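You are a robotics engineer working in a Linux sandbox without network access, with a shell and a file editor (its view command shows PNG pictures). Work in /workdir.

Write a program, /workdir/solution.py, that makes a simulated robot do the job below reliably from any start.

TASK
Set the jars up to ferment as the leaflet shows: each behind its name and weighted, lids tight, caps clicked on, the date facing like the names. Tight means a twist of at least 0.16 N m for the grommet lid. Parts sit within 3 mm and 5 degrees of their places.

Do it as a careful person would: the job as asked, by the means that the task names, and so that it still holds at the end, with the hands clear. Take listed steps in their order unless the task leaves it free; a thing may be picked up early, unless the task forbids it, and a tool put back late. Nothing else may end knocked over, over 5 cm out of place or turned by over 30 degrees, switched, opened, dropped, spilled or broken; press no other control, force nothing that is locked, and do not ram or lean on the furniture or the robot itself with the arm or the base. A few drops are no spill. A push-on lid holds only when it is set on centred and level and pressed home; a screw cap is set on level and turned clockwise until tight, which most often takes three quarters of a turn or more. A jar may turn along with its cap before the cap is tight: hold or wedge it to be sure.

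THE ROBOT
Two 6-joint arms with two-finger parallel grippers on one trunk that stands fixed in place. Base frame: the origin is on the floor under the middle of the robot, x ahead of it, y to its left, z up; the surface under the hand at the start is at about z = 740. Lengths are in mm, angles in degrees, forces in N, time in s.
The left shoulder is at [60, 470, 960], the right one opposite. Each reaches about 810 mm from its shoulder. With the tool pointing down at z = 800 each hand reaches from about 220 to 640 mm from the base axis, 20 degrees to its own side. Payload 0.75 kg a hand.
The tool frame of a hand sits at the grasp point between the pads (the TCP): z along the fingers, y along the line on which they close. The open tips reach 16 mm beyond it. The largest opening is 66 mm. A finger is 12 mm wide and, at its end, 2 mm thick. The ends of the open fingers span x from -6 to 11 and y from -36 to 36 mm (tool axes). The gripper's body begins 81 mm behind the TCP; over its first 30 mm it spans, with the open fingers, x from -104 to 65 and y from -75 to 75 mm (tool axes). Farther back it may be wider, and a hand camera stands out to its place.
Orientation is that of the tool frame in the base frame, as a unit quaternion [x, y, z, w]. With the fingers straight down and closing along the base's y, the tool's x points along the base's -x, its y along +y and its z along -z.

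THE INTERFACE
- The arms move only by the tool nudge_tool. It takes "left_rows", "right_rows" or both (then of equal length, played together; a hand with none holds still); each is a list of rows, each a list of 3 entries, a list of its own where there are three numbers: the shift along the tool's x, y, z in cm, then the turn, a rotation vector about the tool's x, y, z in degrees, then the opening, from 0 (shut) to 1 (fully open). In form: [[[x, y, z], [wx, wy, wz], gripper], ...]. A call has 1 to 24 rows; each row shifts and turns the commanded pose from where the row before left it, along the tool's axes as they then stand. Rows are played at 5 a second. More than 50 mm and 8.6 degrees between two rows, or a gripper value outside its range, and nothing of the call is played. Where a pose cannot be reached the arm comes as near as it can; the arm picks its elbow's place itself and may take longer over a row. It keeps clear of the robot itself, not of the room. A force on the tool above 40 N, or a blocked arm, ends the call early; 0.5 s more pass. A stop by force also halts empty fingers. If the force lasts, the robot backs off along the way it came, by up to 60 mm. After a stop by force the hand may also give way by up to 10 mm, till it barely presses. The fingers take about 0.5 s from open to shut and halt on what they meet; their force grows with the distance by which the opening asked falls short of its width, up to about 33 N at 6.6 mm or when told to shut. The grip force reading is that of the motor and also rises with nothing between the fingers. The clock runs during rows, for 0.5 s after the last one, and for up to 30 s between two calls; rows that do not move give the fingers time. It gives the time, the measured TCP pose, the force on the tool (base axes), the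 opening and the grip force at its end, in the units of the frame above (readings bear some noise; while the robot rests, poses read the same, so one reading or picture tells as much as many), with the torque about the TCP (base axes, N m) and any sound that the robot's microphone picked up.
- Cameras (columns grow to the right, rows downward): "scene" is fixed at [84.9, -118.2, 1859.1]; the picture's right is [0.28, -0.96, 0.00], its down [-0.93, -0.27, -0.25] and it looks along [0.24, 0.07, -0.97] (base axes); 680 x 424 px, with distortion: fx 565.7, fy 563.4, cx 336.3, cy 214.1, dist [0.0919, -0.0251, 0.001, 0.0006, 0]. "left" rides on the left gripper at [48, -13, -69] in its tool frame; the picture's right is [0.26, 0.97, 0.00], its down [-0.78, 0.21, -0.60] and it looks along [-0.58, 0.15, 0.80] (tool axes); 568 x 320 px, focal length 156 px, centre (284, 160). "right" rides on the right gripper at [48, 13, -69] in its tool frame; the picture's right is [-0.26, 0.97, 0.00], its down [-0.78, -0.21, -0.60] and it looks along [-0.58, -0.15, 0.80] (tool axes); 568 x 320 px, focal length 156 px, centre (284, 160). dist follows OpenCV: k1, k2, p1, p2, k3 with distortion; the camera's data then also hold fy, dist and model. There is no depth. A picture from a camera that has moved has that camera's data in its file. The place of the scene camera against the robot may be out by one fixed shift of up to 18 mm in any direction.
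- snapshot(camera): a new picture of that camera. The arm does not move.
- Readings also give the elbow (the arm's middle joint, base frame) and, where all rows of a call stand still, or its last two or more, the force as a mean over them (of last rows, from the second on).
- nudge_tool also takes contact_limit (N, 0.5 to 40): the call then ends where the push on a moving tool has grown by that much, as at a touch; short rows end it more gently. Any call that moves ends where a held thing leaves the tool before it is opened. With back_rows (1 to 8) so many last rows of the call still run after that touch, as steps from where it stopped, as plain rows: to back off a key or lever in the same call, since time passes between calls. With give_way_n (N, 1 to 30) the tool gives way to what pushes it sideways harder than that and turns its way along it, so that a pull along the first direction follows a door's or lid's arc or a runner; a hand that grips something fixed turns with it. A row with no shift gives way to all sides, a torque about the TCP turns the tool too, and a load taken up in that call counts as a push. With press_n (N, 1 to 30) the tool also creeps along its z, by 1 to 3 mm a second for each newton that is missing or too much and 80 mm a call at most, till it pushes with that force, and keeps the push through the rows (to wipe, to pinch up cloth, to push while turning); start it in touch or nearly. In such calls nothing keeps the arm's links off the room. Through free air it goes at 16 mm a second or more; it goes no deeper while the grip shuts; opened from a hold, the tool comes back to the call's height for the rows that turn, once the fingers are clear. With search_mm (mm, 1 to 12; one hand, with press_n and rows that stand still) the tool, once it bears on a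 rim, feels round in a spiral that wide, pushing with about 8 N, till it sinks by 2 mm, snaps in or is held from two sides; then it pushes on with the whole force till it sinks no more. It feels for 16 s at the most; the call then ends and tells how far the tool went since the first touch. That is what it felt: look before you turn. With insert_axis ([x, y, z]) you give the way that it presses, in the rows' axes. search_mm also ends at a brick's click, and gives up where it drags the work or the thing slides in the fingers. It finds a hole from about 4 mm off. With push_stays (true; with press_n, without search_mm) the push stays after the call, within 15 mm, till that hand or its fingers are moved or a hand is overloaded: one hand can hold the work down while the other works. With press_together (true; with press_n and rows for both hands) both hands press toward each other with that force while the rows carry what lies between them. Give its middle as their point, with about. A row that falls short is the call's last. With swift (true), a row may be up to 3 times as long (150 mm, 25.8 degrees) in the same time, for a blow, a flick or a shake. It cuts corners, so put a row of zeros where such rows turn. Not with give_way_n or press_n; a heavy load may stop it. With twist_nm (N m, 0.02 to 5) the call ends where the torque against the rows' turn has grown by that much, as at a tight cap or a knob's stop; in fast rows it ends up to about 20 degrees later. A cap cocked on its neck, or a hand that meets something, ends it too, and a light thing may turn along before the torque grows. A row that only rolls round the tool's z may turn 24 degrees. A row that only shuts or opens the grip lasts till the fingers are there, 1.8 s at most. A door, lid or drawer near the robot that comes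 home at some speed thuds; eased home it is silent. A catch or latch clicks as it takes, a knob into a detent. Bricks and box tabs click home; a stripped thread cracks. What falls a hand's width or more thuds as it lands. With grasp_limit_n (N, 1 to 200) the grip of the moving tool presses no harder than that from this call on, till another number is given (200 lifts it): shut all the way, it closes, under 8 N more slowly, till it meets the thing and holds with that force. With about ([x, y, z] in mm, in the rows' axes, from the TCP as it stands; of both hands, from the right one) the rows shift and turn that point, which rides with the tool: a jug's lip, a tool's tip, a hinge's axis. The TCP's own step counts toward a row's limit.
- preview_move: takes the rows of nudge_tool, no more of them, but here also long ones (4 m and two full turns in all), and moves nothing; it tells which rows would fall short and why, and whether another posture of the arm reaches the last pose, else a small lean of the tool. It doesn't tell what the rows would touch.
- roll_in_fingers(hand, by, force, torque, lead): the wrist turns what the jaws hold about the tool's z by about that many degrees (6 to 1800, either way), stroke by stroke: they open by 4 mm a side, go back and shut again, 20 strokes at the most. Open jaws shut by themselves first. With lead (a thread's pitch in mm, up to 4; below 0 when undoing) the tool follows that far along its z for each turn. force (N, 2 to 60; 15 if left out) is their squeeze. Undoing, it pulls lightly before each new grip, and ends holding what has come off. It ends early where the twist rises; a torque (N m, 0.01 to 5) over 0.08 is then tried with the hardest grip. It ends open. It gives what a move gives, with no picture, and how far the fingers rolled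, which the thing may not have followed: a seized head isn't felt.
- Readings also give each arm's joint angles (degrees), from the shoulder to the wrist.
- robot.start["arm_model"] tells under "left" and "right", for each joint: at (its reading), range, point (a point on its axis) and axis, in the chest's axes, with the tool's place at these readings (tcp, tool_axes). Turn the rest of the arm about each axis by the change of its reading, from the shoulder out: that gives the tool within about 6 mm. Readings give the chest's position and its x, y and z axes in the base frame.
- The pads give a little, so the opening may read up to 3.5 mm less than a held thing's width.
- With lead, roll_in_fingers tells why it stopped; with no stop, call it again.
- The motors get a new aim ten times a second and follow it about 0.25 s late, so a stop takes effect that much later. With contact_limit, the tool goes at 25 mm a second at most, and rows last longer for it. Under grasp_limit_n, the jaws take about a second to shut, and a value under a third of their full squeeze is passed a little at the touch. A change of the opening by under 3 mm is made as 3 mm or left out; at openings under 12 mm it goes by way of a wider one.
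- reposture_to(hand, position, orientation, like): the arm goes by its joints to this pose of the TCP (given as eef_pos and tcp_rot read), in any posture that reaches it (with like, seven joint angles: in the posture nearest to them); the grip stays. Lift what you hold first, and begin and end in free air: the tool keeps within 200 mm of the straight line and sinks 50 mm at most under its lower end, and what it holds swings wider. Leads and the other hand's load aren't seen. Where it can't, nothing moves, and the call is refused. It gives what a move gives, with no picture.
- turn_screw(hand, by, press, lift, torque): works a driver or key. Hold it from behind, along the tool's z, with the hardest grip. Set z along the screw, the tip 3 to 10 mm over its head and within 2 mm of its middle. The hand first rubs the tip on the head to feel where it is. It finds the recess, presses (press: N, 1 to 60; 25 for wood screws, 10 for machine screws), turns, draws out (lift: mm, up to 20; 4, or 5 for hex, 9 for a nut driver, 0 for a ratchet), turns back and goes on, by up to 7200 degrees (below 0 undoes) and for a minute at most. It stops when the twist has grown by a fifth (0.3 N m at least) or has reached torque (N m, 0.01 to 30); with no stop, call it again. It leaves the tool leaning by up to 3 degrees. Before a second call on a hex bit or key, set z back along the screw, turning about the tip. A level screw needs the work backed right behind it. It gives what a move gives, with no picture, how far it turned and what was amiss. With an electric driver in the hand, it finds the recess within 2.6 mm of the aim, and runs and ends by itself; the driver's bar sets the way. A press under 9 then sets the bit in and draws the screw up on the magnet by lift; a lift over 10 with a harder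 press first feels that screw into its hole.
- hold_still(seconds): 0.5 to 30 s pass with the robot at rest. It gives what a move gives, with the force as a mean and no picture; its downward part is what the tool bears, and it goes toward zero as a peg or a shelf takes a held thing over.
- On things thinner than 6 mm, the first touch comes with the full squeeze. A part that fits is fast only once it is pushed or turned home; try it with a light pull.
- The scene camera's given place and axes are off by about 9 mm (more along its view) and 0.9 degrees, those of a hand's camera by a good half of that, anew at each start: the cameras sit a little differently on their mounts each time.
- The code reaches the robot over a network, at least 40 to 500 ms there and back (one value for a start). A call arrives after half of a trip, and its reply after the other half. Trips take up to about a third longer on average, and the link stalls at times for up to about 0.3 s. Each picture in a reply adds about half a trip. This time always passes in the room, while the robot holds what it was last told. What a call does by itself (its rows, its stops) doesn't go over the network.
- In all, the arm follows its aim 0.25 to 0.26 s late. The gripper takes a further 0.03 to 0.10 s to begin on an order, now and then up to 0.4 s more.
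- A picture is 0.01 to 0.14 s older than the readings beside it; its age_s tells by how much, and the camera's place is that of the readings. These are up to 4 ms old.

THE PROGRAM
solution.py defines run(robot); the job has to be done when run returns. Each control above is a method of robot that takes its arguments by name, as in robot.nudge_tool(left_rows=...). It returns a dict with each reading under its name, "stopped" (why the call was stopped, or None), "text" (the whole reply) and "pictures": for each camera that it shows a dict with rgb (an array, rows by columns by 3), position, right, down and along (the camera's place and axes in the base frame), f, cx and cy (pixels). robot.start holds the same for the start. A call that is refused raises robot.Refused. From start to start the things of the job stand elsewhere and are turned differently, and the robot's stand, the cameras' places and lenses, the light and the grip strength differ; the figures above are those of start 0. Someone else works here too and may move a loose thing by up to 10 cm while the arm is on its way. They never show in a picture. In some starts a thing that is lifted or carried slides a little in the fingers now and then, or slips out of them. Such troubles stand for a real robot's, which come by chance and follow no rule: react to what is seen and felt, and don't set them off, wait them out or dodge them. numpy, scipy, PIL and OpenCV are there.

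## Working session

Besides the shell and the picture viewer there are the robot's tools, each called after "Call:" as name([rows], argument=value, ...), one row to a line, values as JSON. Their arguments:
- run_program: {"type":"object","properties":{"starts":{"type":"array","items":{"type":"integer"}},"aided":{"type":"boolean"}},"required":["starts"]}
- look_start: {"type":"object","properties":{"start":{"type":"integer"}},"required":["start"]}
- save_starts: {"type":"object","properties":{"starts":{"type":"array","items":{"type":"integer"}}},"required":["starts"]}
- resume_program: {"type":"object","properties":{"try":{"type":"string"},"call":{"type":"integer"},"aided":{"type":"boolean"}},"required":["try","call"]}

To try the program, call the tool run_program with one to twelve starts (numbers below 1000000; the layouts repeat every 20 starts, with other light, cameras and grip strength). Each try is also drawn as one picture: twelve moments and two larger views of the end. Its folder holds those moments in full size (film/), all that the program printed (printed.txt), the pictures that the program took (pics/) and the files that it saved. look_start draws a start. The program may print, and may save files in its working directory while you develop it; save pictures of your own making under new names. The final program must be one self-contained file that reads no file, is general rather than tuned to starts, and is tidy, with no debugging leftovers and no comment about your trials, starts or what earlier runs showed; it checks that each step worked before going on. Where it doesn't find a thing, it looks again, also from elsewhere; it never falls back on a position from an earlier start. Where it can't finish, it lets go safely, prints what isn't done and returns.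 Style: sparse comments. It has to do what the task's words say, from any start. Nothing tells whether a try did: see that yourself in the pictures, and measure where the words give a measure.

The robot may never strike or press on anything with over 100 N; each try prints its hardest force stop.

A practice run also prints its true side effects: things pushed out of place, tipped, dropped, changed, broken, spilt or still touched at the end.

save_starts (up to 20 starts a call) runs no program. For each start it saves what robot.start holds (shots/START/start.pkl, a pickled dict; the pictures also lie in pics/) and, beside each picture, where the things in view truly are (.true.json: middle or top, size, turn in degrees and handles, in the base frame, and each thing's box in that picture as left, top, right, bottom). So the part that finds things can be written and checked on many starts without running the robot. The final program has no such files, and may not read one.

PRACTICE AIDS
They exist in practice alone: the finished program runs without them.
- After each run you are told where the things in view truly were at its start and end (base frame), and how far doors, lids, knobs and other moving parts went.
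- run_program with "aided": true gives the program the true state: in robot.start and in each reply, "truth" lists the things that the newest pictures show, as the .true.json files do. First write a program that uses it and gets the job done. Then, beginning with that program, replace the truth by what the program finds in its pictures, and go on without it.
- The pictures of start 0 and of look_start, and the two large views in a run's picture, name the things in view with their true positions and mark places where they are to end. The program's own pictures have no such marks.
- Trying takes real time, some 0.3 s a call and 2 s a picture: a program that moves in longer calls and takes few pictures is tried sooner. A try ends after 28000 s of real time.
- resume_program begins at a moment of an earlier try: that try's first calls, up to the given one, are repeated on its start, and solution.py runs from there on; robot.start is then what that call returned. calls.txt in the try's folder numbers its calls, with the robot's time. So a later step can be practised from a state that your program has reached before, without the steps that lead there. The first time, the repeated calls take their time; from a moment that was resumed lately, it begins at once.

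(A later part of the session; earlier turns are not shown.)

```bash
cd /workdir; cat src/c_view.py src/d_things.py
```

```text
MAT_Z, CADDY_Z = 754.0, 790.0
POCKETS = np.array([[0, 100.0, 0], [0, 0, 0], [0, -100, 0]])
SLOT = np.array([45.0, -50, 0])
TABLE = grid(range(180, 640, 8), range(-600, 520, 8), [MAT_Z])
FINGER = np.array([[5.3, 0, 16.8], [-1.5, 0, 16.8], [-23.9, 6.2, -46], [17.6, 22.8, -30], [8.5, 2.2, 16]])
KNUCKLE = np.array([[17, 2, -14], [29, 5, -36], [33, 7, -52], [33, 38, -52], [28, 36, -36], [-24, 6, -62],
                    [-24, 40, -62]])


@dataclass
class Outline:
    """Points on edges, the edges' directions there, and which side is the outer one."""
    points: np.ndarray
    along: np.ndarray
    out: np.ndarray

    def __add__(self, other):
        return Outline(*(np.vstack([getattr(self, k), getattr(other, k)]) for k in ("points", "along", "out")))

    def __getitem__(self, keep):
        return Outline(self.points[keep], self.along[keep], self.out[keep])

    def moved(self, pose):
        return Outline(pose @ self.points, self.along @ pose.R.T, self.out @ pose.R.T)

    def flipped(self):
        return Outline(self.points, self.along, -self.out)


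NOTHING = Outline(*np.zeros((3, 0, 3)))


def segment(a, b, out, count, margin=0.08):
    a, b = np.array(a, float), np.array(b, float)
    points = a + np.linspace(margin, 1 - margin, count)[:, None] * (b - a)
    return Outline(points, np.tile(unit(b - a), (count, 1)), np.tile(unit(np.array(out, float)), (count, 1)))


def circle(radius, centre, count=36):
    angles = np.arange(count) * 2 * np.pi / count
    out = np.stack([np.cos(angles), np.sin(angles), 0 * angles], axis=1)
    return Outline(radius * out + centre, np.cross(Z, out), out)


def rectangle(centre, half_x, half_y, count_x, count_y, margin=0.08):
    return sum((segment(centre + s * a - b, centre + s * a + b, s * a, count, margin) for s in (1, -1)
                for a, b, count in ((half_x * X, half_y * Y, count_y), (half_y * Y, half_x * X, count_x))), NOTHING)


def finger_outline(opening):
    outline = NOTHING
    for side in (1, -1):
        near, far, root, back, tip = (FINGER + opening / 2 * Y) * [1, side, 1]
        middle = (near + far + root + back) / 4
        outline += segment(near, far, Z - side * Y, 4, 0.2)
        outline += segment(far, root, (far + root) / 2 - middle, 16, 0.05)
        outline += segment(tip, tip + 0.85 * (back - tip), (tip + back) / 2 - middle, 10, 0.1)
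    return outline


CADDY_BORDER = rectangle(8 * X, 52, 150, 12, 30)
CADDY_TOP = sum((circle(29, pocket).flipped() for pocket in POCKETS), CADDY_BORDER)
SLOT_RIM = rectangle(SLOT, 3.4, 25.6, 2, 8, 0.15).flipped()


def sample(image, uv):
    """The image's values at any array of pixel positions."""
    flat = np.clip(uv.reshape(-1, 2), -9, 9999).astype(np.float32)
    flat = np.pad(flat, ((0, -len(flat) % 256), (0, 0))).reshape(-1, 256, 2)
    values = cv2.remap(np.asarray(image, np.float32), flat, None, cv2.INTER_LINEAR, borderMode=cv2.BORDER_REPLICATE)
    return values.reshape(-1, *image.shape[2:])[:uv.size // 2].reshape(uv.shape[:-1] + image.shape[2:])


def blur(image, sigma):
    return cv2.GaussianBlur(np.asarray(image, np.float32), (0, 0), sigma)


class View:
    """A picture of a hand's camera."""

    def __init__(self, arm, picture, q, opening):
        self.arm, self.q, self.opening = arm, q, opening
        self.rgb = np.asarray(picture["rgb"], np.float32)
        self.lens = np.array([picture["f"], picture["cx"] - 0.5, picture["cy"] - 0.5])
        self.smooth = blur(self.rgb, 0.6)
        self.log = np.log(self.smooth + 12)
        self.grain = 1 + np.median(np.linalg.norm(np.diff(self.smooth[:120], axis=1), axis=2))
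        self.update()

    def update(self):
        self.tool = self.arm.tool_at(self.q)
        self.camera = self.tool @ self.arm.mount()
        self.hidden = np.zeros(self.rgb.shape[:2], np.uint8)
        for side in (1, -1):
            for part in (FINGER, np.vstack([FINGER[2:4], KNUCKLE])):
                self.cover(self.hidden, self.tool @ ((part + self.opening / 2 * Y) * [1, side, 1]))
        self.hidden = cv2.dilate(self.hidden, np.ones((5, 5)))
        self.hidden[[0, 1, -2, -1]] = self.hidden[:, [0, 1, -2, -1]] = 1

    def project(self, points, camera=None, errors=None):
        camera = camera or self.camera
        lens = self.lens + (self.arm.errors if errors is None else errors)[LENS]
        local = (points - camera.p) @ camera.R
        return lens[0] * local[..., :2] / np.maximum(local[..., 2:], 3) + lens[1:]

    def colours(self, points, normal=Z, steepness=0.55):
        """The logarithms of the colours at points of a surface; NaN where it isn't well in sight."""
        uv, rays = self.project(points), unit(points - self.camera.p)
        seen = (sample(self.hidden, uv) == 0) & (rays @ normal < -steepness) & (rays @ self.camera.R[:, 2] > 0.2)
        return np.where(seen[..., None], sample(self.log, uv), np.nan)

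    def cover(self, mask, points):
        hull = cv2.convexHull(np.clip(self.project(points), -3000, 3000).round().astype(np.int32))
        cv2.fillConvexPoly(mask, hull, 1)
        return mask

    def trace(self, outline, camera=None):
        """Where an outline lies in the picture, and its outward normals there."""
        uv = self.project(outline.points, camera)
        along = unit(self.project(outline.points + 0.1 * outline.along, camera) - uv)
        normal = along[..., ::-1] * [1, -1]
        out = self.project(outline.points + 0.1 * outline.out, camera) - uv
        return uv, normal * np.sign(np.sum(normal * out, axis=-1, keepdims=True))

    def contrast(self, uv, normal):
        return np.linalg.norm(sample(self.smooth, uv + 0.7 * normal) - sample(self.smooth, uv - 0.7 * normal), axis=-1)

    def edges(self, image, outline, reach, least, camera=None, hidden=None):
        """The strongest drop of `image` across each point of the outline, within `reach` pixels."""
        uv, normal = self.trace(outline, camera)
        steps = np.arange(-reach - 1.5, reach + 1.51, 0.25)
        probes = uv[:, None] + steps[None, :, None] * normal[:, None]
        profile = sample(image, probes)
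        drop = profile[:, :-8] - profile[:, 8:]
        best = drop.argmax(axis=1)
        inner = np.clip(best, 2, drop.shape[1] - 3)
        before, peak, after = (drop[np.arange(len(uv)), inner + k] for k in (-2, 0, 2))
        offset = steps[inner + 4] + 0.25 * (before - after) / np.minimum(before - 2 * peak + after, -1e-9)
        covered = sample(self.hidden if hidden is None else hidden, probes).max(axis=1) > 0
        return uv + offset[:, None] * normal, normal, (best == inner) & (peak > least) & ~covered, ~covered

    def mat_colour(self):
        """That of the bluest large part of the table. Other colours are judged against it."""
        colours = self.colours(TABLE, Z, 0.3)
        colours = colours[np.isfinite(colours[:, 0])]
        warm = colours[:, 0] - colours[:, 2]
        return np.median(colours[warm < np.percentile(warm, 10) + 0.12], axis=0)

    def warmth(self):
        """+1 on wood, -1 on the mat, 0 where the fingers are."""
        colours = self.log - self.mat_colour()
        return np.clip((colours[..., 0] - colours[..., 2] - 0.27) / 0.15, -1, 1) * (1 - self.hidden)


def caddy_pose(values):
    return Pose(at_height(values, CADDY_Z), turn(values[2] * Z))


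def spot_caddy(view):
    """Rough x, y and yaw of the caddy: a long wooden top with the mat all round it."""
    cell, corner = 4, np.array([50, -550])
    x, y = np.meshgrid(*(c + cell * np.arange(n) for c, n in zip(corner, (170, 275))), indexing="ij")
    plan = sample(view.warmth(), view.project(np.stack([x, y, 0 * x + CADDY_Z], axis=-1))).astype(np.float32)
    found = []
    for yaw in range(-30, 31, 4):
        u, v = np.meshgrid(*[cell * np.arange(-48, 49)] * 2, indexing="ij")
        local = np.stack([u, v, 0 * u], axis=-1) @ turn(yaw * Z) - 8 * X
        depth = np.maximum(abs(local[..., 0]) - 52, abs(local[..., 1]) - 150)
        inside, around = depth < -4, (depth > 4) & (depth < 32)
        score = cv2.filter2D(plan, -1, (inside / inside.sum() - around / around.sum()).astype(np.float32),
                             borderType=cv2.BORDER_CONSTANT)
        k = np.unravel_index(score.argmax(), score.shape)
        found.append((score[k], x[k], y[k], yaw))
    score, *values = max(found)
    return np.array(values, float) if score > 0.9 else None


def nudged(camera, by):
    return Pose(camera.p + 3 * by[3:], turn(by[:3]) @ camera.R)


def match_caddy(view, caddy):
    """The caddy's edges in a view whose camera is known only roughly."""
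    top = CADDY_TOP.moved(caddy)
    wood = view.warmth() > 0.5
    if wood.sum() < 500:
        return None
    red = view.log[..., 0]
    under = view.cover(np.zeros_like(view.hidden), caddy @ CADDY_BORDER.points) > 0
    level = np.percentile(red[wood & under] if (wood & under).sum() > 200 else red[wood], 70)
    bright = ((wood & (red > level - 0.2)) - 0.5) * (1 - view.hidden)
    by = np.zeros(6)
    for sigma, depth in ((6, 12), (3, 6), (1.5, 3)):
        smooth = blur(bright, sigma) * (1 - view.hidden)

        def misfit(v):
            inner, outer = (sample(smooth, view.project(top.points + s * depth * top.out, nudged(view.camera, v)))
                            for s in (-1, 1))
            return np.sum(outer - inner) + 0.05 * v @ v
        by = minimize(misfit, by, method="Powell", options=dict(xtol=0.05, ftol=1e-3)).x
    top = (CADDY_TOP + SLOT_RIM).moved(caddy)
    for reach in (5, 3, 2):
        uv, normal, good, free = view.edges(view.rgb[..., 0] ** 1.5, top, reach, 250, nudged(view.camera, by))

        def misses(v):
            return np.sum((view.project(top.points, nudged(view.camera, v)) - uv) * normal, axis=1)[good]
        by = least_squares(lambda v: np.r_[misses(v), 0.01 * v], by, loss="soft_l1", f_scale=0.3).x
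    if good.sum() < 60 or good.sum() < 0.7 * free.sum() or np.median(abs(misses(by))) > 0.4:
        return None
    return (CADDY_TOP + SLOT_RIM).points[good], uv[good], normal[good]


def match_fingers(arm, views):
    """Finds the camera's place on its mount roughly, from the dark fingers."""
    outline = finger_outline(views[0].opening)
    light = np.max([view.log.max(axis=2) for view in views], axis=0)
    light = np.clip(light, *np.percentile(light, [15, 45]))
    nominal, shift = MOUNTS[arm.name], np.zeros(3)
    for sigma in (9, 5, 2.5, 1.2):
        smooth = blur(light, sigma)

        def misfit(v):
            uv, normal = views[0].trace(outline, nominal.shifted(v))
            return np.mean(sample(smooth, uv - sigma * normal) - sample(smooth, uv + sigma * normal)) + 1e-5 * v @ v
        shift = minimize(misfit, shift, method="Powell", options=dict(xtol=0.05, ftol=1e-4)).x
    arm.errors[MOUNT_SHIFT] = shift


def calibration_poses(arm, caddy):
    for turned, lean, distance, along in ((0, 10, 190, 20), (-45, 20, 125, 60), (55, 0, 135, 80),
                                          (10, -15, 130, 70), (85, 20, 150, 30), (0, 30, 140, -30)):
        for nearer in range(0, 200, 20):
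            target = caddy @ [8, arm.side * (along + nearer), 0]
            axes = pointing(heading(target - arm.shoulder) + arm.side * turned, lean)
            pose = Pose(target - axes @ [25, 0, distance], axes)
            if arm.reaches(pose, 6):
                yield pose
                break


def calibrate(arm, views, matches, caddy):
    """Fits the arm's errors, and the caddy's x, y and yaw, to the edges of the caddy and the fingers."""
    count = len(SPREAD)
    values, fingers = np.r_[arm.errors, caddy], []
    for view in views:
        outline = finger_outline(view.opening)
        uv, normal, good, _ = view.edges(-blur(view.rgb.max(axis=2), 0.6), outline, 3, 20, arm.mount(), 0 * view.hidden)
        fingers.append((outline.points[good], uv[good], normal[good]))

    def misses(v):
        errors, mount = v[:count], arm.mount(v[:count])
        parts = []
        for view, match, (points, uv, normal) in zip(views, matches, fingers):
            parts.append(np.sum((view.project(points, mount, errors) - uv) * normal, axis=1) / 0.5)
            if match:
                points, uv, normal = match
                seen = view.project(caddy_pose(v[count:]) @ points, arm.tool_at(view.q, errors) @ mount, errors)
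                parts.append(np.sum((seen - uv) * normal, axis=1) / 0.4)
        return np.concatenate(parts)

    def with_priors(v):
        return np.r_[misses(v), v[:count] / SPREAD, (v[count:] - caddy) / [40, 40, 8]]
    values = least_squares(with_priors, values).x
    values = least_squares(with_priors, values, loss="soft_l1").x
    arm.errors = values[:count]
    for view in views:
        view.update()
    return values[count:]




def unite(arms, caddies):
    """Turns and shifts the frames of the arms, as little as may be, till both see the caddy at one place."""
    def errors_for(common):
        for arm, own in zip(arms, caddies):
            errors, change = arm.errors.copy(), caddy_pose(common) @ caddy_pose(own).inv()
            errors[0] -= arm.side * (common[2] - own[2])
            errors[BASE] = change @ (arm.shoulder + errors[BASE]) - arm.shoulder
            yield errors
    common = least_squares(lambda v: np.ravel(list(errors_for(v)) / SPREAD), caddies[0]).x
    for arm, errors in zip(arms, list(errors_for(common))):
        arm.errors = errors
    return caddy_pose(common)
@dataclass(eq=False)
class Kind:
    name: str
    radius: float
    height: float
    width: float  # the fingers' opening when they hold it
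    gap: float  # their opening round it
    pads: float  # the height at which they take it
    lift: float  # frees it from its stand
    lean: float  # the most that the hand leans to fit it
    seat: float  # the height of its foot when it is set in
    depth: float  # how far it has gone in by then
    weight: float = 0.0


SLATE = Kind("slate", 25, 70, 5, 30, 52, 38, 30, 764, 26, 0.4)
JAR = Kind("jar", 28, 100, 55, 66, 68, 48, 20, 764, 26, 2.5)
WEIGHT = Kind("weight", 19, 22, 12, 21, 17, 34, 15, 840, 24, 0.3)
LID = Kind("lid", 28, 27, 54, 66, 9, 34, 0, 858.3, 5.7)
AIRLOCK = Kind("airlock", 16, 66, 30.5, 50, 46, 36, 50, 864.8, 14.5)
CAP = Kind("cap", 19, 12, 37, 56, 8, 24, 15, 924.8, 6)
TIGHT_Z, PITCH = 851.8, 4.0


@dataclass(eq=False)
class Thing:
    kind: Kind
    pose: Pose  # of the middle of its foot
    hue: float = 0.0
    place: int = None  # the pocket that a jar belongs in

    def __str__(self):
        return self.kind.name

    @property
    def block(self):
        if self.kind is SLATE:
            return Block(self.pose, 3, 25, 0, self.pose.p[2] + SLATE.height)
        return Block(self.pose, 0, 0, self.kind.radius, self.pose.p[2] + self.kind.height)


@dataclass
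class Block:
    """An upright obstacle: a rectangle with a round border, up to a height."""
    pose: Pose
    half_x: float
    half_y: float
    radius: float
    top: float

    def distance(self, points):
        local = abs((points - self.pose.p) @ self.pose.R)[..., :2] - [self.half_x, self.half_y]
        aside = np.linalg.norm(np.maximum(local, 0), axis=-1) + np.minimum(local.max(axis=-1), 0) - self.radius
        return np.maximum(aside, points[..., 2] - self.top)


def ring(radius, z, eye=None, half=0):
    """A level circle; with `half` 1 or -1, the half that faces the eye or the other one."""
    outline = circle(radius, z * Z, int(24 + radius))
    return outline[half * np.sum(outline.out * (eye - outline.points), axis=1) >= 0] if half else outline


def wall(radius, low, high, eye):
    """The sides of an upright cylinder's silhouette."""
    outline, away = NOTHING, norm(eye[:2])
    for side in (1, -1) if away > 1.2 * radius else ():
        out = turn((heading(eye) + side * np.degrees(np.arccos(radius / away))) * Z)[:, 0]
        outline += segment(radius * out + low * Z, radius * out + high * Z, out, int((high - low) / 4))
    return outline


def slab(half_x, half_y, low, high, eye):
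    """The edges of a box that border on faces which the eye sees."""
    outline, half, middle = NOTHING, np.array([half_x, half_y, (high - low) / 2]), (high + low) / 2 * Z
    for k, (a, b) in enumerate(((Y, Z), (X, Z), (X, Y))):
        for u, v in ((a, b), (a, -b), (-a, b), (-a, -b)):
            centre, along = middle + (u + v) * half, np.eye(3)[k] * half
            if u @ (eye - centre) > 0 or v @ (eye - centre) > 0:
                outline += segment(centre - along, centre + along, u + v, int(half[k] / 2) + 2, 0.15)
    return outline


def outline_of(kind, eye, lifted=False):
    if kind is SLATE:
        edges = slab(3, 25, 0, 70, eye)
        return edges[lifted | (edges.points[:, 2] > 27)]
    if kind is JAR:
        return ring(25.25, 76.2) + ring(21.45, 100.35) + ring(24.55, 100.35) + wall(28, 40, 80, eye)
    if kind is WEIGHT:
        return ring(18.75, 9) + ring(6.8, 9.3, eye, 1)
    if kind is LID:
        grommet = ring(10.35, 26.55, eye, -1) + ring(10.3, 15.8, eye, 1) + wall(10.4, 17, 26, eye) + ring(5.3, 26.55)
        return ring(27.9, 15, eye, -1) + ring(28.05, 0.6, eye, 1) + grommet
    if kind is AIRLOCK:
        return ring(15.8, 66.4) + ring(13.35, 66.4) + ring(15.8, 22.7, eye, 1) + wall(15.75, 25, 64, eye)
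    return ring(18.6, 12.1, eye, -1) + ring(17.95, 12.6, eye, 1) + ring(18.5, 1.6, eye, 1)


def displaced(pose, by):
    """`pose` shifted by by[:3] and turned by by[3:], in its own axes."""
    return pose @ Pose(by[:3], turn(by[3:]))


def agreement(view, points, normal, hidden):
    """How well the points of an outline, or of many placings of it, lie on the picture's edges."""
    uv = view.project(points)
    free, strength = sample(hidden, uv) == 0, view.contrast(uv, normal)
    return np.sum(free * strength / (strength + 3 * view.grain), axis=-1) / (free.sum(axis=-1) + 0.2 * len(normal))


def search(view, outline, reach, hidden):
    """The level shift, within `reach`, that lays an outline best on the picture's edges."""
    best, normal = np.zeros(3), view.trace(outline)[1]
    pixel = norm(outline.points.mean(axis=0) - view.camera.p) / view.lens[0]
    for step, reach in ((1.2 * pixel, reach), (0.4 * pixel, 1.3 * pixel)):
        steps = step * np.arange(-int(reach / step), int(reach / step) + 1)
        shifts = best + grid(steps, steps, [0])
        best = shifts[np.argmax(agreement(view, outline.points + shifts[:, None], normal, hidden))]
    return best


def fit(view, outline, pose, spread, hidden, about=None):
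    """Fits the pose of an outline to the edges near it. Gives the pose and the part of the outline that was met."""
    about = Pose(outline.points.mean(axis=0) if about is None else about)
    centre, local, by = pose @ about, outline.moved(about.inv()), np.zeros(6)
    steps, spread = np.arange(-2, 2.01, 0.25), np.array(spread, float)
    for width in (1.5, 1.0, 0.8):
        uv, normal = view.trace(local.moved(displaced(centre, by)))
        probes = uv[:, None] + steps[None, :, None] * normal[:, None]
        strength = view.contrast(probes, normal[:, None])
        peaks = (strength[:, 1:-1] >= strength[:, :-2]) & (strength[:, 1:-1] > strength[:, 2:])
        best = np.argmax(peaks * strength[:, 1:-1] * np.exp(-0.5 * (steps[1:-1] / width) ** 2), axis=1)
        before, peak, after = (strength[np.arange(len(uv)), best + k] for k in range(3))
        offset = steps[best + 1] + 0.125 * (before - after) / np.minimum(before - 2 * peak + after, -1e-9)
        free = sample(hidden, probes).max(axis=1) == 0
        good = free & peaks.any(axis=1) & (peak > 2.5 * view.grain)
        found, trust = uv + offset[:, None] * normal, peak / (peak + 4 * view.grain)

        def misses(v):
            return np.sum((view.project(displaced(centre, v) @ local.points) - found) * normal, axis=1)
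        by = spread * least_squares(lambda v: np.r_[(trust * misses(v * spread))[good] / 0.4, v], by / (spread + 1e-9),
                                    loss="soft_l1", max_nfev=12).x
    met = good & (abs(misses(by)) < 0.6)
    return displaced(centre, by) @ about.inv(), met.sum() / max(free.sum(), 0.35 * len(uv))


def bulk(kind):
    if kind is SLATE:
        return grid([-4, 4], [-26, 26], [-1, 71])
    levels = {LID: (0, 17), WEIGHT: (0, 9), AIRLOCK: (22, 67)}.get(kind, (0, kind.height))
    return np.vstack([circle(kind.radius + 1.5, z * Z).points for z in levels] + [circle(6, 0 * Z).points])


def sight(view, outline, pose, reach, hidden, yaw=0.0):
    """The pose of a standing thing that is known to within `reach`, and how much of its outline was met."""
    pose = pose.shifted(search(view, outline.moved(pose), reach, hidden))
    found, met = fit(view, outline, pose, [3, 3, 0.7, 0, 0, yaw], hidden)
    return Pose(at_height(found.p, pose.p[2]), found.R), met
```

```bash
cd /workdir; cat src/da_find.py src/e_plan.py src/f_load.py
```

```text
CELL = 2.0
PLAN_X, PLAN_Y = np.arange(-170, 271, CELL), np.arange(-480, 481, CELL)
AROUND = circle(1, 0, 24).out


def zone(image, inner, outer):
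    """The mean of a plan over a ring round each of its cells."""
    steps = CELL * np.arange(-int(outer / CELL) - 1, int(outer / CELL) + 2)
    away = np.hypot(*np.meshgrid(steps, steps))
    weights = np.clip((outer - away) / CELL + 0.5, 0, 1) * np.clip((away - inner) / CELL + 0.5, 0, 1)
    return cv2.filter2D(image, -1, weights / weights.sum())


def beside(image, by):
    """The values of a plan at a distance from each of its cells."""
    shift = np.array([[1, 0, -by[1] / CELL], [0, 1, -by[0] / CELL]])
    return cv2.warpAffine(image, shift, image.shape[1::-1], borderMode=cv2.BORDER_REPLICATE)


def roundness(image, radius):
    """How much of a circle round each cell lies on edges that run along it."""
    image, parts = blur(image, 0.7), []
    for out in AROUND:
        across, along = (np.linalg.norm(beside(image, radius * out + step) - beside(image, radius * out - step), axis=2)
                         for step in (CELL * out, CELL * np.cross(Z, out)))
        parts.append((across - along) / (across + along + 0.12))
    return np.mean(parts, axis=0)


def ridge(image, radius):
    """How much of a circle round each cell is brighter than both its sides."""
    parts = [beside(image, radius * out) - np.maximum(*(beside(image, (radius + k) * out) for k in (-4, 4)))
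             for out in AROUND]
    return np.clip(np.divide(parts, 0.1), -0.3, 1).mean(axis=0)


class Plan:
    """The table from above, put together from several views. Colours are logarithms, over the mat's."""

    def __init__(self, views, frame):
        self.frame, self.mat_colours = frame, {view: view.mat_colour() for view in views}

    def points(self, z):
        return (self.frame @ grid(PLAN_X, PLAN_Y, [z - CADDY_Z])).reshape(len(PLAN_X), len(PLAN_Y), 3)

    def colours(self, points, normal=Z, steepness=0.55):
        return np.array([view.colours(points, normal, steepness) - mat for view, mat in self.mat_colours.items()])

    def level(self, z, rank=0.5, unseen=0.0):
        """The colours that the views agree on at a height."""
        stack = np.sort(self.colours(self.points(z)), axis=0)
        place = rank * np.maximum(np.isfinite(stack).sum(axis=0, keepdims=True) - 1, 0)
        picks = [np.take_along_axis(stack, k(place).astype(int), axis=0)[0] for k in (np.floor, np.ceil)]
        return np.nan_to_num(np.mean(picks, axis=0), nan=unseen)

    def mat(self):
        image = self.level(MAT_Z, unseen=9)
        blue = (np.ptp(image, axis=2) < 0.2) & (abs(image[..., 1]) < 0.5)
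        cells = np.argwhere(cv2.morphologyEx(blue.astype(np.uint8), cv2.MORPH_OPEN, np.ones((7, 7))))
        low, high = np.percentile(cells, [0.2, 99.8], axis=0) * CELL + [PLAN_X[0], PLAN_Y[0]]
        return Block(self.frame @ Pose(at_height((low + high) / 2, 0)), *(high - low) / 2, 0, np.inf)

    def likeness(self, kind):
        """How much each cell looks like the place of a thing of that kind; about 1 at a true one."""
        if kind is SLATE:
            dark = cv2.blur(np.clip(-self.level(MAT_Z + 60, 0.7).max(axis=2) / 0.4, 0, 1), (21, 1))
            return dark - np.maximum(beside(dark, 22 * X), beside(dark, -22 * X))
        image = self.level(MAT_Z + {JAR: 76, WEIGHT: 9, LID: 15, AIRLOCK: 70, CAP: 12}[kind])
        red, green, blue = image.transpose(2, 0, 1).copy()
        if kind is JAR:
            return roundness(image, 25.2) * np.clip(zone(np.maximum(red, green) - blue, 0, 22) / 0.45, 0, 1) / 0.55
        if kind is AIRLOCK:
            return ridge(red, 14.6) / 0.7
        if kind is LID:
            white = np.clip(np.minimum(red - 0.3, blue + 0.2) / 0.4, 0, 1)
            return zone(white, 16, 25) - np.maximum(zone(white, 0, 5), zone(white, 32, 38))
        paint = red - green - 0.5 if kind is CAP else 3 * np.minimum(green - (red + blue) / 2, green + 0.15)
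        paint = np.clip(paint / 0.5, 0, 1)
        return zone(paint, 0, 16) - zone(paint, 22, 27)

    def check(self, kind, pose):
        """Fits the thing's edges in the best views. Gives its pose and how well they were met."""
        fits, middle = [], pose @ (0.7 * kind.height * Z)
        for view in sorted(self.mat_colours, key=lambda view: norm(view.camera.p - middle)):
            outline = outline_of(kind, pose.inv() @ view.camera.p)
            if len(fits) < 4 and np.isfinite(view.colours(pose @ outline.points)).mean() > 0.8:
                fits.append(sight(view, outline, pose, 10 if kind is SLATE else 4, view.hidden, 4.0 * (kind is SLATE)))
        pairs = [(a.towards(b, 0.5), (one + two) / 2) for (a, one), (b, two) in combinations(fits, 2)
                 if norm(a.p - b.p) < 4]
        return max(pairs, key=lambda pair: pair[1], default=(pose, 0))

    def find(self, kind, count, area, taken):
        """The poses of up to `count` things of a kind in an area, clear of the blocks that are taken."""
        points = self.points(MAT_Z + 4 * (kind is AIRLOCK))
        score = self.likeness(kind) * (area.distance(points) < 5 - 0.6 * kind.radius)
        for block in taken:
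            score[block.distance(points) < 0.6 * kind.radius] = 0
        found = []
        while score.max() > 0.3 and len(found) < count + 8:
            peak = np.unravel_index(score.argmax(), score.shape)
            pose, met = self.check(kind, Pose(points[peak], self.frame.R))
            found.append((min(score[peak], 1) * met * (met > (0.4 if kind is JAR else 0.55)), pose, score[peak], met))
            score[np.linalg.norm(points - points[peak], axis=2) < 1.5 * kind.radius] = 0
        self.found = sorted(found, key=lambda item: -item[0])
        return [item[1] for item in self.found[:count] if item[0] > 0.3]

    def hue(self, points, normal=Z, steepness=0.55, rank=50):
        """The hue at those points, in degrees: low for chilies, middling for carrots, high for greens."""
        red, green, blue = np.nanpercentile(self.colours(points, normal, steepness), rank, axis=(0, 1))
        return heading([2 * red - green - blue, np.sqrt(3) * (green - blue)])
def clearance(points, blocks):
    return min(block.distance(points).min() for block in blocks)


def hand_points(opening):
    sections = np.array([[[-1.5, 0, 16.8], [5.3, 0, 16.8], [5.3, 2.2, 16.8], [-1.5, 2.2, 16.8]],
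                         [[-18, 4.6, -30], [18, 4.6, -30], [18, 23, -30], [-18, 23, -30]],
                         [[-25, 7, -55], [33, 7, -55], [33, 39, -55], [-25, 39, -55]]])
    finger = np.vstack([np.linspace(a, b, 6).reshape(-1, 3) for a, b in zip(sections, sections[1:])]) + opening / 2 * Y
    body = grid([-38, 0, 38], np.linspace(-75, 75, 7), [-81])
    bracket = grid([-104, -82, -60], [-28, 0, 28], [-81])
    camera = grid([28, 48, 68], [-36, -12, 12, 36], [-62])
    return np.vstack([finger, finger * [1, -1, 1], body, bracket, camera])


def thing_points(kind):
    if kind is SLATE:
        return grid([0], [-25, 0, 25], [0, 35])
    return np.vstack([np.zeros(3)] + [circle(kind.radius, z * Z, 12).points for z in (0, kind.height / 2)])


def grip_pose(kind, place, yaw, lean):
    axes = pointing(yaw, lean)
    return Pose(place + kind.pads * Z - axes @ PAD, axes)


def stance(arm, kind, place, lean, blocks):
    """The cost and yaw of the best way for the hand to hold a thing at a place, if there is one."""
    outward = heading(place.p - arm.shoulder)
    yaws = outward + np.arange(-90, 91, 15)
    if kind is SLATE:
        yaws = [heading(place.R[:, 0]) - 90 * arm.side]
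    found, hand = [], hand_points(kind.gap)
    for yaw in sorted(yaws, key=lambda yaw: abs(yaw - outward)):
        tool = grip_pose(kind, place.p, yaw, lean)
        if arm.reaches(tool, 3) and arm.reaches(tool.shifted(kind.lift * Z), 3):
            room = clearance(tool @ hand, blocks)
            if room > 1.5:
                found.append((abs(yaw - outward) / 12 + 2 * max(12 - room, 0), yaw))
            if room > 12:
                break
    return min(found, default=None)


@dataclass
class Leg:
    """One arm takes a thing to a place."""
    cost: float
    arm: Arm
    lean: float
    take_yaw: float
    put_yaw: float
    place: Pose
    last: bool = False


def least_lean(arm, kind, places):
    """How far the hand has to lean outward to get there at all."""
    leans = np.radians(np.arange(0, 61, 5))
    away = np.linalg.norm((places - arm.shoulder - arm.errors[BASE])[..., :2], axis=-1, keepdims=True)
    up = places[..., 2:] + kind.pads + kind.lift - arm.shoulder[2] + (HAND + PAD[2]) * np.cos(leans)
    return 5 * np.sum(np.hypot(away - (HAND + PAD[2]) * np.sin(leans), up) > 600, axis=-1)


def plan_leg(arm, kind, start, place, most, blocks, take_blocks):
    least = max(least_lean(arm, kind, start.p), least_lean(arm, kind, place.p))
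    legs = []
    for lean in np.arange(least, min(most, least + 20) + 1, 5):
        put = stance(arm, kind, place, lean, blocks)
        take = put and stance(arm, kind, start, lean, take_blocks)
        if take:
            legs.append(Leg(0.6 * lean + take[0] + put[0], arm, lean, take[1], put[1], place))
            if take[0] + put[0] < 3:
                break
    return min(legs, key=lambda leg: leg.cost, default=None)


def plan_route(arms, thing, seat, blocks, seat_blocks, spots):
    """The next leg on a thing's way to its seat: straight there, or to a spot where it is taken anew."""
    kind = thing.kind
    direct = [plan_leg(arm, kind, thing.pose, seat, kind.lean, seat_blocks, blocks) for arm in arms]
    routes = [(leg.cost, replace(leg, last=True)) for leg in direct if leg]
    if kind not in (SLATE, AIRLOCK) and not any(cost < 18 for cost, _ in routes):
        room = np.min([block.distance(spots + Z) for block in blocks], axis=0) - kind.radius
        spots, room = spots[room > 6], room[room > 6]
        way = np.linalg.norm(spots - thing.pose.p, axis=1)
        for first in arms:
            for second in arms:
                leans = [np.maximum(least_lean(arm, kind, spots), least_lean(arm, kind, end.p))
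                         for arm, end in ((first, thing.pose), (second, seat))]
                guess = leans[0] + 2 * leans[1] + np.maximum(22 - room, 0) + 0.02 * way
                order = [k for k in np.argsort(guess) if leans[0][k] <= 35 and leans[1][k] <= kind.lean]
                for k in order[:4] + order[4:80:8]:
                    spot = Pose(spots[k])
                    one = plan_leg(first, kind, thing.pose, spot, 35, blocks, blocks)
                    two = one and plan_leg(second, kind, spot, seat, kind.lean, seat_blocks, blocks)
                    if two:
                        routes.append((18 + 0.5 * one.cost + two.cost + 0.2 * guess[k], one))
    if not routes:
        raise Trouble(f"no arm can bring the {thing} to its place")
    return min(routes, key=lambda route: route[0])[1]


def within_reach(arm, pose, spare=0.0):
    """The pose, drawn in towards the shoulder as far as need be."""
    while arm.joints_for(pose)[2] < LOWEST[2] + spare + 0.1:
        pose = pose.shifted(4 * unit(at_height(arm.shoulder - pose.p, 0)))
    return pose


def plan_path(arm, goal, points, blocks, floor):
    """Joint values that take `points` of the tool up, over the blocks and down to `goal`; far ways over `floor`."""
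    def raised(pose, z):
        return within_reach(arm, Pose(at_height(pose.p, max(z, pose.p[2])), pose.R))

    def room(path, floor=0):
        swept = np.array([arm.tool_at(q) @ points for q in path])
        return min(clearance(swept, blocks), swept[..., 2].min() - floor)

    start, best = arm.goal, None
    ends = min(room([arm.aim]), room([arm.joints_for(goal)]), 8)
    for z in np.arange(min(start.p[2], goal.p[2]), 1090, 15):
        up, over = raised(start, z), raised(goal, z)
        across = arm.sweep(arm.joints_for(up), arm.joints_for(over))
        path = arm.line(start, up, 120) + across + arm.line(over, goal, 120)
        score = min(room(across, floor if norm((goal.p - start.p)[:2]) > 70 else 0) - 14, room(path) - ends + 1)
        if best is None or score > best[0]:
            best = score, path
        if score >= 0:
            break
    if best[0] < -8:
        raise Trouble("there is no free way for the hand")
    return best[1]


SLIDES = grid(np.arange(-7, 7.1, 0.5), [0], np.arange(-5, 11.1, 1))
HOLD_SPREAD = [1, 0.7, 0.7, 0.7, 1, 0.8]
TIP_COST, SHIFT_COST = 0.004, 0.006


@dataclass
class Load:
    """A thing between the fingers."""
    arm: Arm
    thing: Thing
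    hold: Pose  # in the tool's frame
    seated: bool = False

    @property
    def pose(self):
        return self.arm.tool @ self.hold

    @property
    def held(self):
        return abs(self.arm.opening - self.thing.kind.width) < 4

    def tool_for(self, pose):
        return pose @ self.hold.inv()

    def move(self, *poses, **options):
        self.arm.move(*map(self.tool_for, poses), **options)

    def settle(self, pose, within, tries):
        self.arm.settle(self.tool_for(pose), within, self.hold.p, tries)

    def bear(self, force, aside=np.zeros(3)):
        """Presses the thing down with that force; 0 just carries it."""
        self.arm.press((self.thing.kind.weight * (force <= 0) - force) * Z + aside)

    def sight(self, view):
        """Measures how the thing sits in the fingers, where it may have slid. Gives the hidden parts of the picture."""
        kind, guesses = self.thing.kind, []
        for tip in (0, -4, 4, -8, 8, -13, 13, -18, 18):
            pose = view.tool @ Pose(PAD, turn(tip * Y)) @ self.hold.shifted(-PAD)
            outline = outline_of(kind, pose.inv() @ view.camera.p, not self.seated)
            laid = outline.moved(pose)
            shifts = SLIDES @ view.tool.R.T
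            scores = agreement(view, laid.points + shifts[:, None], view.trace(laid)[1], view.hidden)
            shift = shifts[np.argmax(scores - SHIFT_COST * np.linalg.norm(shifts, axis=1))]
            pose, met = fit(view, outline, pose.shifted(shift), HOLD_SPREAD, view.hidden, kind.pads * Z)
            laid = outline.moved(pose)
            score = agreement(view, laid.points, view.trace(laid)[1], view.hidden)
            guesses.append((score - TIP_COST * abs(tip) - SHIFT_COST * norm(shift), met, view.tool.inv() @ pose))
        _, met, hold = max(guesses, key=lambda guess: guess[0])
        if met > 0.4:
            self.hold = hold
        self.met = met
        return view.cover(view.hidden.copy(), view.tool @ self.hold @ bulk(kind))

    def peck(self, rim):
        """Comes down lightly on the rim of a seat. True if the thing went in."""
        self.move(rim.shifted(6 * Z), speed=40)
        self.move(rim.shifted(-2 * Z), speed=18)
        for force in (1.5, 3, 4.5):
            self.bear(force)
            if self.pose.p[2] < rim.p[2] - 3.3:
                return True
            if self.arm.force[2] > 4.5:
                break
        self.arm.push = self.thing.kind.weight * Z
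        return False

    def lower(self, seat):
        """Goes down till the thing stands. True if that is at the seat."""
        self.arm.push = np.zeros(3)
        self.move(seat.shifted(-Z), speed=30)
        for force in (2, 4, 7, 10):
            self.bear(force)
            down = self.pose.p[2] < seat.p[2] + min(self.thing.kind.depth / 2, 6)
            if down and (force > 4 or self.arm.force[2] > 3):
                return True
        return False

    def steer(self, seat, force):
        """Presses down, and makes up for the hand's drift to the side."""
        drift = at_height(self.pose.p - seat.p, 0)
        self.arm.aim = self.arm.joints_for(self.arm.goal.shifted(-0.6 * drift))
        self.bear(force)

    def click(self, seat, most):
        """Presses harder and harder till a snap is heard, and eases off."""
        force = 3
        while force < most and not self.arm.snapped:
            force += 3
            self.steer(seat, force)
        for force in (*range(force - 6, 1, -6), 1):
            self.steer(seat, force)
```

```bash
cd /workdir; cat src/g_scene.py src/h_job.py
```

```text
PLACES = np.vstack([POCKETS, SLOT])
COUNTS = {CAP: 3, LID: 3, JAR: 3, WEIGHT: 3, AIRLOCK: 3, SLATE: 1}
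CONTENTS = grid(range(-14, 15, 4), range(-14, 15, 4), [76])
NAME_PLATE = grid([-44], range(-36, 37, 2), range(-24, -7, 2))


class Scene:
    """What is known of the table, and how the hands get about over it."""

    def __init__(self, robot):
        self.arms = [Arm(robot, "left"), Arm(robot, "right")]
        self.caddy = self.mat = self.load = None
        self.things, self.stacks = [], [[] for _ in PLACES]
        self.fixtures = [Block(Pose(np.zeros(3)), 900, 900, 0, 900)]

    def loose(self, kind=None):
        placed = sum(self.stacks, [])
        return [thing for thing in self.things if thing not in placed and kind in (None, thing.kind)]

    def blocks(self, *without):
        caddy = [Block(self.caddy @ Pose(8 * X), 52, 150, 0, CADDY_Z)] if self.caddy else []
        return caddy + self.fixtures + [thing.block for thing in self.things if thing not in without]

    def spots(self):
        """Places on the mat where a thing can be set down for a while."""
        xs, ys = (np.arange(-half + 30, half - 29, step) for half, step in ((self.mat.half_x, 6), (self.mat.half_y, 12)))
        return self.mat.pose @ grid(xs, ys, [MAT_Z - CADDY_Z])

    def travel(self, arm, goal):
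        load = self.load if self.load and self.load.arm is arm else None
        points = hand_points(arm.opening if load else max(arm.grip, arm.opening))
        if load:
            points = np.vstack([points, load.hold @ thing_points(load.thing.kind)])
        floor = max((thing.block.top for thing in self.loose() if not load or thing is not load.thing), default=0)
        arm.follow(plan_path(arm, goal, points, self.blocks(load and load.thing), floor))

    def park(self, arm):
        place = Pose(arm.shoulder + [250, 20 * arm.side, 50], pointing(0))
        if norm(arm.tool.p - place.p) > 30:
            self.travel(arm, place)

    def make_room(self, arm):
        self.park(self.arms[arm is self.arms[0]])

    def view_from(self, arm, pose):
        """Looks from that pose, or from as near to it as the arm gets."""
        self.travel(arm, within_reach(arm, pose, 8))
        arm.play([arm.command])
        return arm.look()

    def view_over(self, arm, point, yaw):
        return self.view_from(arm, Pose(at_height(point - 45 * turn(yaw * Z)[:, 0], 1000), pointing(yaw)))

    def view_half(self, arm, caddy, shift):
        return [self.view_over(arm, caddy @ [x + shift, arm.side * (y + shift), 0], arm.side * (yaw + shift))
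                for x, y, yaw in ((40, 110, 0), (130, 230, -20), (120, 350, -35), (40, 290, 0))]

    def calibrate(self, arm):
        """Learns the arm's errors from the caddy's edges. Gives the caddy's x, y and yaw, and the views."""
        for x, y in ((330, 110), (400, 150), (270, 80), (330, 250), (400, 40)):
            arm.move(Pose(np.array([x, arm.side * y, 1030.0]), pointing(0)), rest=1)
            view = arm.look()
            match_fingers(arm, [view])
            view.update()
            values = spot_caddy(view)
            match = values is not None and match_caddy(view, caddy_pose(values))
            if match:
                break
        else:
            raise Trouble("the caddy was not found")
        views, matches = [view], [match]
        values = calibrate(arm, views, matches, values)
        for pose in calibration_poses(arm, caddy_pose(values)):
            arm.move(pose, rest=1)
            views.append(arm.look())
            matches.append(match_caddy(views[-1], caddy_pose(values)))
            match_fingers(arm, views)
            values = calibrate(arm, views, matches, values)
        if sum(map(bool, matches)) < 4:
            raise Trouble(f"the {arm.name} camera does not make out the caddy")
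        return values, views

    def survey(self):
        caddies, views = [], []
        for arm in self.arms:
            self.make_room(arm)
            values, seen = self.calibrate(arm)
            caddies.append(values)
            views += seen + self.view_half(arm, caddy_pose(values), 0)
        self.caddy = unite(self.arms, caddies)
        for shift in (30, -30, None):
            if self.take_stock(views):
                break
            if shift is None:
                raise Trouble("not all parts were found")
            views += self.view_all(shift)
        self.note_fixtures()
        self.read_names()

    def view_all(self, shift):
        views = []
        for arm in self.arms:
            self.make_room(arm)
            views += self.view_half(arm, self.caddy, shift)
        return views

    def take_stock(self, views):
        for view in views:
            view.update()
        plan = Plan(views, self.caddy)
        self.mat, self.things = plan.mat(), []
        for kind, count in COUNTS.items():
            taken = self.blocks()[:1] + [thing.block for thing in self.things]
            self.things += [Thing(kind, pose) for pose in plan.find(kind, count, self.mat, taken)]
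        for jar in self.loose(JAR):
            jar.hue = plan.hue(jar.pose @ CONTENTS)
        return len(self.things) == sum(COUNTS.values())

    def note_fixtures(self):
        """The robot's platform, the leaflet that leans behind the mat, and the stands of the airlocks and the slate."""
        self.fixtures = [Block(Pose(np.zeros(3)), 172, 700, 0, 825)]
        self.fixtures += [Block(self.mat.pose @ Pose((self.mat.half_x + 145 + 25 * k) * X), 115, 700, 0, 830 + 60 * k)
                          for k in range(4)]
        self.fixtures += [Block(Pose(thing.pose.p, self.caddy.R), 18, 36, 0, 778)
                          for thing in self.things if thing.kind in (SLATE, AIRLOCK)]

    def read_names(self):
        """The name plates have the colours of the jars' contents, so both sort alike by hue."""
        arm = min(self.arms, key=lambda arm: norm(arm.shoulder - self.caddy.p))
        self.make_room(arm)
        views = []
        for back in (70, 85, 55):
            views.append(self.view_from(arm, Pose(self.caddy @ [-back, 0, 115], pointing(self.caddy.yaw, 25))))
            plan = Plan(views, self.caddy)
            hues = [plan.hue(self.caddy @ (NAME_PLATE + pocket), -self.caddy.R[:, 0], 0.2, 15) for pocket in POCKETS]
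            self.hues = hues
            if np.diff(np.sort(hues)).min() > 8:
                for jar, place in zip(sorted(self.loose(JAR), key=lambda jar: jar.hue), np.argsort(hues)):
                    jar.place = place
                return
        raise Trouble("the names could not be read")

    def jar_of(self, hue):
        return min((thing for thing in self.things if thing.kind is JAR), key=lambda jar: abs(jar.hue - hue))

    def seek(self, thing):
        """Finds a thing anew: round the place where it was, then all over the mat."""
        arm, last = min(self.arms, key=lambda arm: norm(arm.shoulder - thing.pose.p)), thing.pose.p
        self.make_room(arm)
        views = [self.view_over(arm, last + [x, y, 0], yaw) for x, y, yaw in ((0, 75, -15), (45, 0, 0), (-10, -75, 15))]
        for area in (Block(Pose(last), 0, 0, 130, np.inf), self.mat, None):
            if area is None:
                raise Trouble(f"the {thing} was not found")
            if area is self.mat:
                views += self.view_all(0)
            plan = Plan(views, self.caddy)
            taken = self.blocks()[:1] + [other.block for other in self.things if other is not thing]
            found = plan.find(thing.kind, 3, area, taken)
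            if thing.kind is JAR:
                found = [pose for pose in found if self.jar_of(plan.hue(pose @ CONTENTS)) is thing]
            if found:
                thing.pose = found[0]
                return

    def locate(self, view, thing, reach, hidden=None):
        outline = outline_of(thing.kind, thing.pose.inv() @ view.camera.p)
        hidden = view.hidden if hidden is None else hidden
        pose, met = sight(view, outline, thing.pose, reach, hidden, 3.0 * (thing.kind is SLATE))
        if met > 0.45:
            thing.pose = pose
        self.met = met
        return met > 0.45

    def locate_caddy(self, view, place, hidden):
        outline = CADDY_TOP + SLOT_RIM
        outline = outline[np.linalg.norm(outline.points - PLACES[place], axis=1) < 85]
        for thing in sum(self.stacks, []):
            view.cover(hidden, thing.pose @ bulk(thing.kind))
        pose, met = sight(view, outline, self.caddy, 4, hidden, 0.7)
        if met > 0.45:
            self.caddy = pose
        self.met = met
        return met > 0.45


STEPS = ([(SLATE, 3)] + [(kind, k) for kind in (JAR, WEIGHT, LID) for k in (2, 1, 0)]
         + [(kind, k) for kind in (AIRLOCK, CAP) for k in (0, 1, 2)])
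SWING = 160  # degrees that the wrist turns to either side


class Job(Scene):
    def __init__(self, robot):
        super().__init__(robot)
        self.arm = self.thing = self.leg = None  # those at work

    def base(self, kind, place):
        """The thing that the next one is set on, if it isn't the caddy."""
        stack = self.stacks[place]
        return None if kind in (SLATE, JAR) else stack[0] if kind in (WEIGHT, LID) else stack[-1]

    def seat(self, kind, place):
        base = self.base(kind, place)
        return Pose(at_height(base.pose.p if base else self.caddy @ PLACES[place], kind.seat), self.caddy.R)

    def grasp(self, yaw, lean):
        """Looks at the thing from close by and shuts the fingers on it."""
        arm, thing, kind, expected = self.arm, self.thing, self.thing.kind, self.thing.pose.p
        self.make_room(arm)
        arm.grip = kind.gap
        hover = grip_pose(kind, expected, yaw, lean).shifted(kind.lift * Z)
        self.travel(arm, hover)
        arm.settle(hover, 3, tries=2)
        if not self.locate(arm.look(), thing, 8) or norm(thing.pose.p - expected) > 7:
            raise Trouble(f"the {thing} is not where it was")
        if kind is SLATE:
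            yaw += wrap(2 * (thing.pose.yaw + 90 - yaw)) / 2
        grip = grip_pose(kind, thing.pose.p, yaw, lean)
        arm.settle(grip.shifted((kind.lift - 6) * Z), 1.2)
        leeway = np.array([2.5, 2.5, 5] if kind.height > 50 else [2, 2.5, 2])
        for attempt in range(8):
            arm.move(grip.shifted(5 * Z), speed=50)
            arm.move(grip, speed=15)
            miss = (arm.tool @ PAD - grip @ PAD) @ turn(yaw * Z)
            if np.all(abs(miss) < leeway * (1 + 0.07 * attempt)):
                break
            arm.trim += np.clip(0.5 * (arm.aim - arm.q), -1, 1)
            arm.move(grip.shifted(12 * Z), speed=40)
        else:
            raise Trouble(f"the fingers did not get round the {thing}")
        hold = arm.tool.inv() @ Pose(thing.pose.p, thing.pose.R if kind is SLATE else turn(arm.tool.yaw * Z))
        hold.p[1] = 0
        arm.fingers(0)
        self.load = Load(arm, thing, hold)
        if not self.load.held:
            raise Trouble(f"the fingers missed the {thing}")
        return self.load

    def release(self):
        """Opens the fingers on the standing thing and draws back."""
        load, arm, thing = self.load, self.arm, self.thing
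        arm.drag[:] = 0
        load.bear(1)
        thing.pose = Pose(at_height(load.pose.p, thing.pose.p[2]), turn(load.pose.yaw * Z))
        arm.push, self.load = np.zeros(3), None
        arm.fingers(thing.kind.gap)
        arm.move(arm.goal.shifted(thing.kind.lift * Z), speed=60, rest=1)

    def see_standing(self):
        for _ in range(3):
            if self.locate(self.arm.look(), self.thing, 6):
                return
            self.arm.move(self.arm.goal.shifted(8 * Z) @ Pose(np.zeros(3), turn(8 * Z)), speed=60, rest=1)
        raise Trouble(f"the {self.thing} does not stand where it was set")

    def set_down(self, place):
        load = self.load
        self.travel(load.arm, load.tool_for(place.shifted(25 * Z)))
        load.settle(place.shifted(25 * Z), 3, 2)
        load.sight(load.arm.look())
        load.move(place.shifted(12 * Z), speed=50)
        if not load.lower(place):
            raise Trouble(f"the {load.thing} cannot be set down")
        load.thing.pose = place
        self.release()
        self.see_standing()

    def aim_at(self, place, axes):
        """Holds the load beside its seat and measures both in one picture."""
        load, arm, kind = self.load, self.arm, self.thing.kind
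        base, seat = self.base(kind, place), Pose(self.seat(kind, place).p, axes)
        tool = load.tool_for(seat.shifted((kind.depth + 20) * Z))
        points = np.vstack([hand_points(kind.width), load.hold @ thing_points(kind)])
        for aside in (1, -1, 0):
            beside = tool.shifted(aside * arm.side * (2 * kind.radius + 8) * tool.R[:, 1] * (kind is not SLATE))
            if aside and not (arm.reaches(beside, 2) and clearance(beside @ points, self.blocks(load.thing)) > 8):
                continue
            self.travel(arm, beside)
            arm.settle(beside, 4, tries=1)
            view = arm.look()
            hidden = load.sight(view)
            if self.locate(view, base, 5, hidden) if base else self.locate_caddy(view, place, hidden):
                return Pose(self.seat(kind, place).p, self.caddy.R if kind is SLATE else axes)
        raise Trouble(f"the seat of the {load.thing} is not in sight")

    def insert(self, place, axes):
        """Sets the load into its seat, feeling for the way in."""
        load, kind = self.load, self.thing.kind
        for attempt in range(12):
            seat = self.aim_at(place, axes)
            spread = min(0.25 * attempt, 1.6) * turn(137.5 * attempt * Z)[:, 0]
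            rim = seat.shifted(kind.depth * Z + spread)
            load.move(rim.shifted(16 * Z), rim.shifted(10 * Z), speed=70)
            load.settle(rim.shifted(10 * Z), 0.5, 6)
            if any(load.peck(rim) for _ in range(3)) and load.lower(seat):
                load.thing.pose, load.seated = seat, True
                return
            load.arm.push = kind.weight * Z
            load.move(rim.shifted(16 * Z), speed=40)
        raise Trouble(f"the {load.thing} did not go into its seat")

    def centre(self, seat):
        """Sets the weight down anew till it lies in the middle."""
        load = self.load
        for _ in range(8):
            miss = at_height(load.pose.p - seat.p, 0)
            if norm(miss) < 0.9:
                break
            goal = Pose(at_height((load.arm.goal @ load.hold).p - 0.6 * miss, seat.p[2]), seat.R)
            load.arm.push = np.zeros(3)
            load.move(goal.shifted(7 * Z), speed=40)
            load.lower(goal)

    def bring(self, place):
        """Brings the thing into its seat, by way of a free spot where one grasp won't do. Ends holding it."""
        thing, kind = self.thing, self.thing.kind
        for _ in range(4):
            seat = self.seat(kind, place)
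            if not self.load:
                self.leg = plan_route(self.arms, thing, seat, self.blocks(thing),
                                      self.blocks(thing, *self.stacks[place]), self.spots())
                self.arm = self.leg.arm
                self.grasp(self.leg.take_yaw, self.leg.lean)
                self.arm.push, self.arm.snapped = kind.weight * Z, False
                self.arm.move(self.arm.goal.shifted(kind.lift * Z), speed=60)
            if self.leg.last:
                yaw = heading(seat.p - self.arm.shoulder) + SWING if kind is LID else self.leg.put_yaw
                return self.insert(place, seat.R if kind is SLATE else turn(yaw * Z))
            self.set_down(Pose(self.leg.place.p, turn(self.leg.put_yaw * Z)))
        raise Trouble(f"the {thing} did not get to its place")

    def screw(self):
        """Turns the lid down, pressing the jar against its pocket so that it can't turn along."""
        lid, arm = self.thing, self.arm
        inward, yaw = unit(at_height(arm.shoulder - lid.pose.p, 0)), heading(lid.pose.p - arm.shoulder) + SWING
        free, total = [], 0
        for down, aside in ((4, 0), (8, 6), (11, 7.5), (14, 9)):
            load = self.load or self.grasp(yaw, 0)
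            load.seated, start = True, lid.pose.p
            load.move(Pose(start, turn(yaw * Z)), speed=30)
            load.bear(down, aside * inward)
            turned = tight = 0
            while turned < 2 * SWING and tight < 2:
                turned = min(turned + (80 if not aside else 10 if tight else 32), 2 * SWING)
                lid.pose = Pose(at_height(start, max(start[2] - PITCH * turned / 360, TIGHT_Z)))
                load.move(Pose(lid.pose.p, turn((yaw - turned) * Z)), rest=bool(aside))
                twist = arm.torque[2]
                self.twists.append((down, turned, twist, load.pose.p - start))
                if not aside:
                    free.append(twist)
                tight = tight + 1 if twist > min(np.median(free), 0.12) + 0.18 else 0
            total += turned
            load.move(Pose(lid.pose.p, turn((yaw - turned + 1.5 * bool(tight)) * Z)))
            self.release()
            self.see_standing()
            if tight >= 2 and total > 440:
                return
        raise Trouble("the lid did not get tight")

    def click(self):
        """Presses the cap home: as it is held, and else with the shut fingers on its top."""
        cap, arm = self.thing, self.arm
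        if self.load:
            self.load.click(cap.pose, 24)
            self.release()
            self.see_standing()
        if not arm.snapped:
            axes = pointing(heading(cap.pose.p - arm.shoulder), self.leg.lean)
            tool = Pose(cap.pose.p + CAP.height * Z - axes @ TIPS, axes)
            finger = Load(arm, cap, tool.inv() @ cap.pose)
            arm.grip = 0
            self.travel(arm, tool.shifted(18 * Z))
            finger.settle(cap.pose.shifted(10 * Z), 1, 4)
            finger.move(cap.pose, speed=20)
            finger.click(cap.pose, 30)
            arm.push, arm.grip = np.zeros(3), CAP.gap
            arm.move(grip_pose(CAP, cap.pose.p, arm.goal.yaw, self.leg.lean).shifted(CAP.lift * Z), speed=40, rest=2)
            self.see_standing()
        if not arm.snapped:
            raise Trouble("the cap did not click")

    def draw_back(self):
        """After a mishap: lets go of what stands or is lost, and lifts the hand."""
        arm, load = self.arm, self.load
        if load and (load.seated or not load.held):
            if not load.seated:
                load.thing.pose = Pose(at_height(load.pose.p, load.thing.pose.p[2]), load.thing.pose.R)
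            self.load = None
        arm.push = self.thing.kind.weight * Z * bool(self.load)
        arm.relax()
        if not self.load:
            arm.fingers(self.thing.kind.gap)
        arm.move(within_reach(arm, arm.goal.shifted(self.thing.kind.lift * Z)), speed=50)

    def keep_trying(self, step, tries, seek=False):
        for _ in range(tries - 1):
            try:
                return step()
            except Trouble as trouble:
                print(f"{trouble}; trying again")
                self.draw_back()
                if seek and not self.load:
                    self.seek(self.thing)
        return step()

    def fit_in(self, kind, place):
        seat = self.seat(kind, place)
        self.thing = min((thing for thing in self.loose(kind) if thing.place in (None, place)),
                         key=lambda thing: norm(thing.pose.p - seat.p))
        self.keep_trying(lambda: self.bring(place), 7, seek=True)
        if kind is LID:
            self.keep_trying(self.screw, 3)
        elif kind is CAP:
            self.keep_trying(self.click, 3)
        else:
            if kind is WEIGHT:
                self.centre(self.thing.pose)
            self.release()
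            self.see_standing()
        self.stacks[place].append(self.thing)

    def work(self):
        self.survey()
        for kind, place in STEPS:
            self.fit_in(kind, place)
        for arm in self.arms:
            self.park(arm)
```

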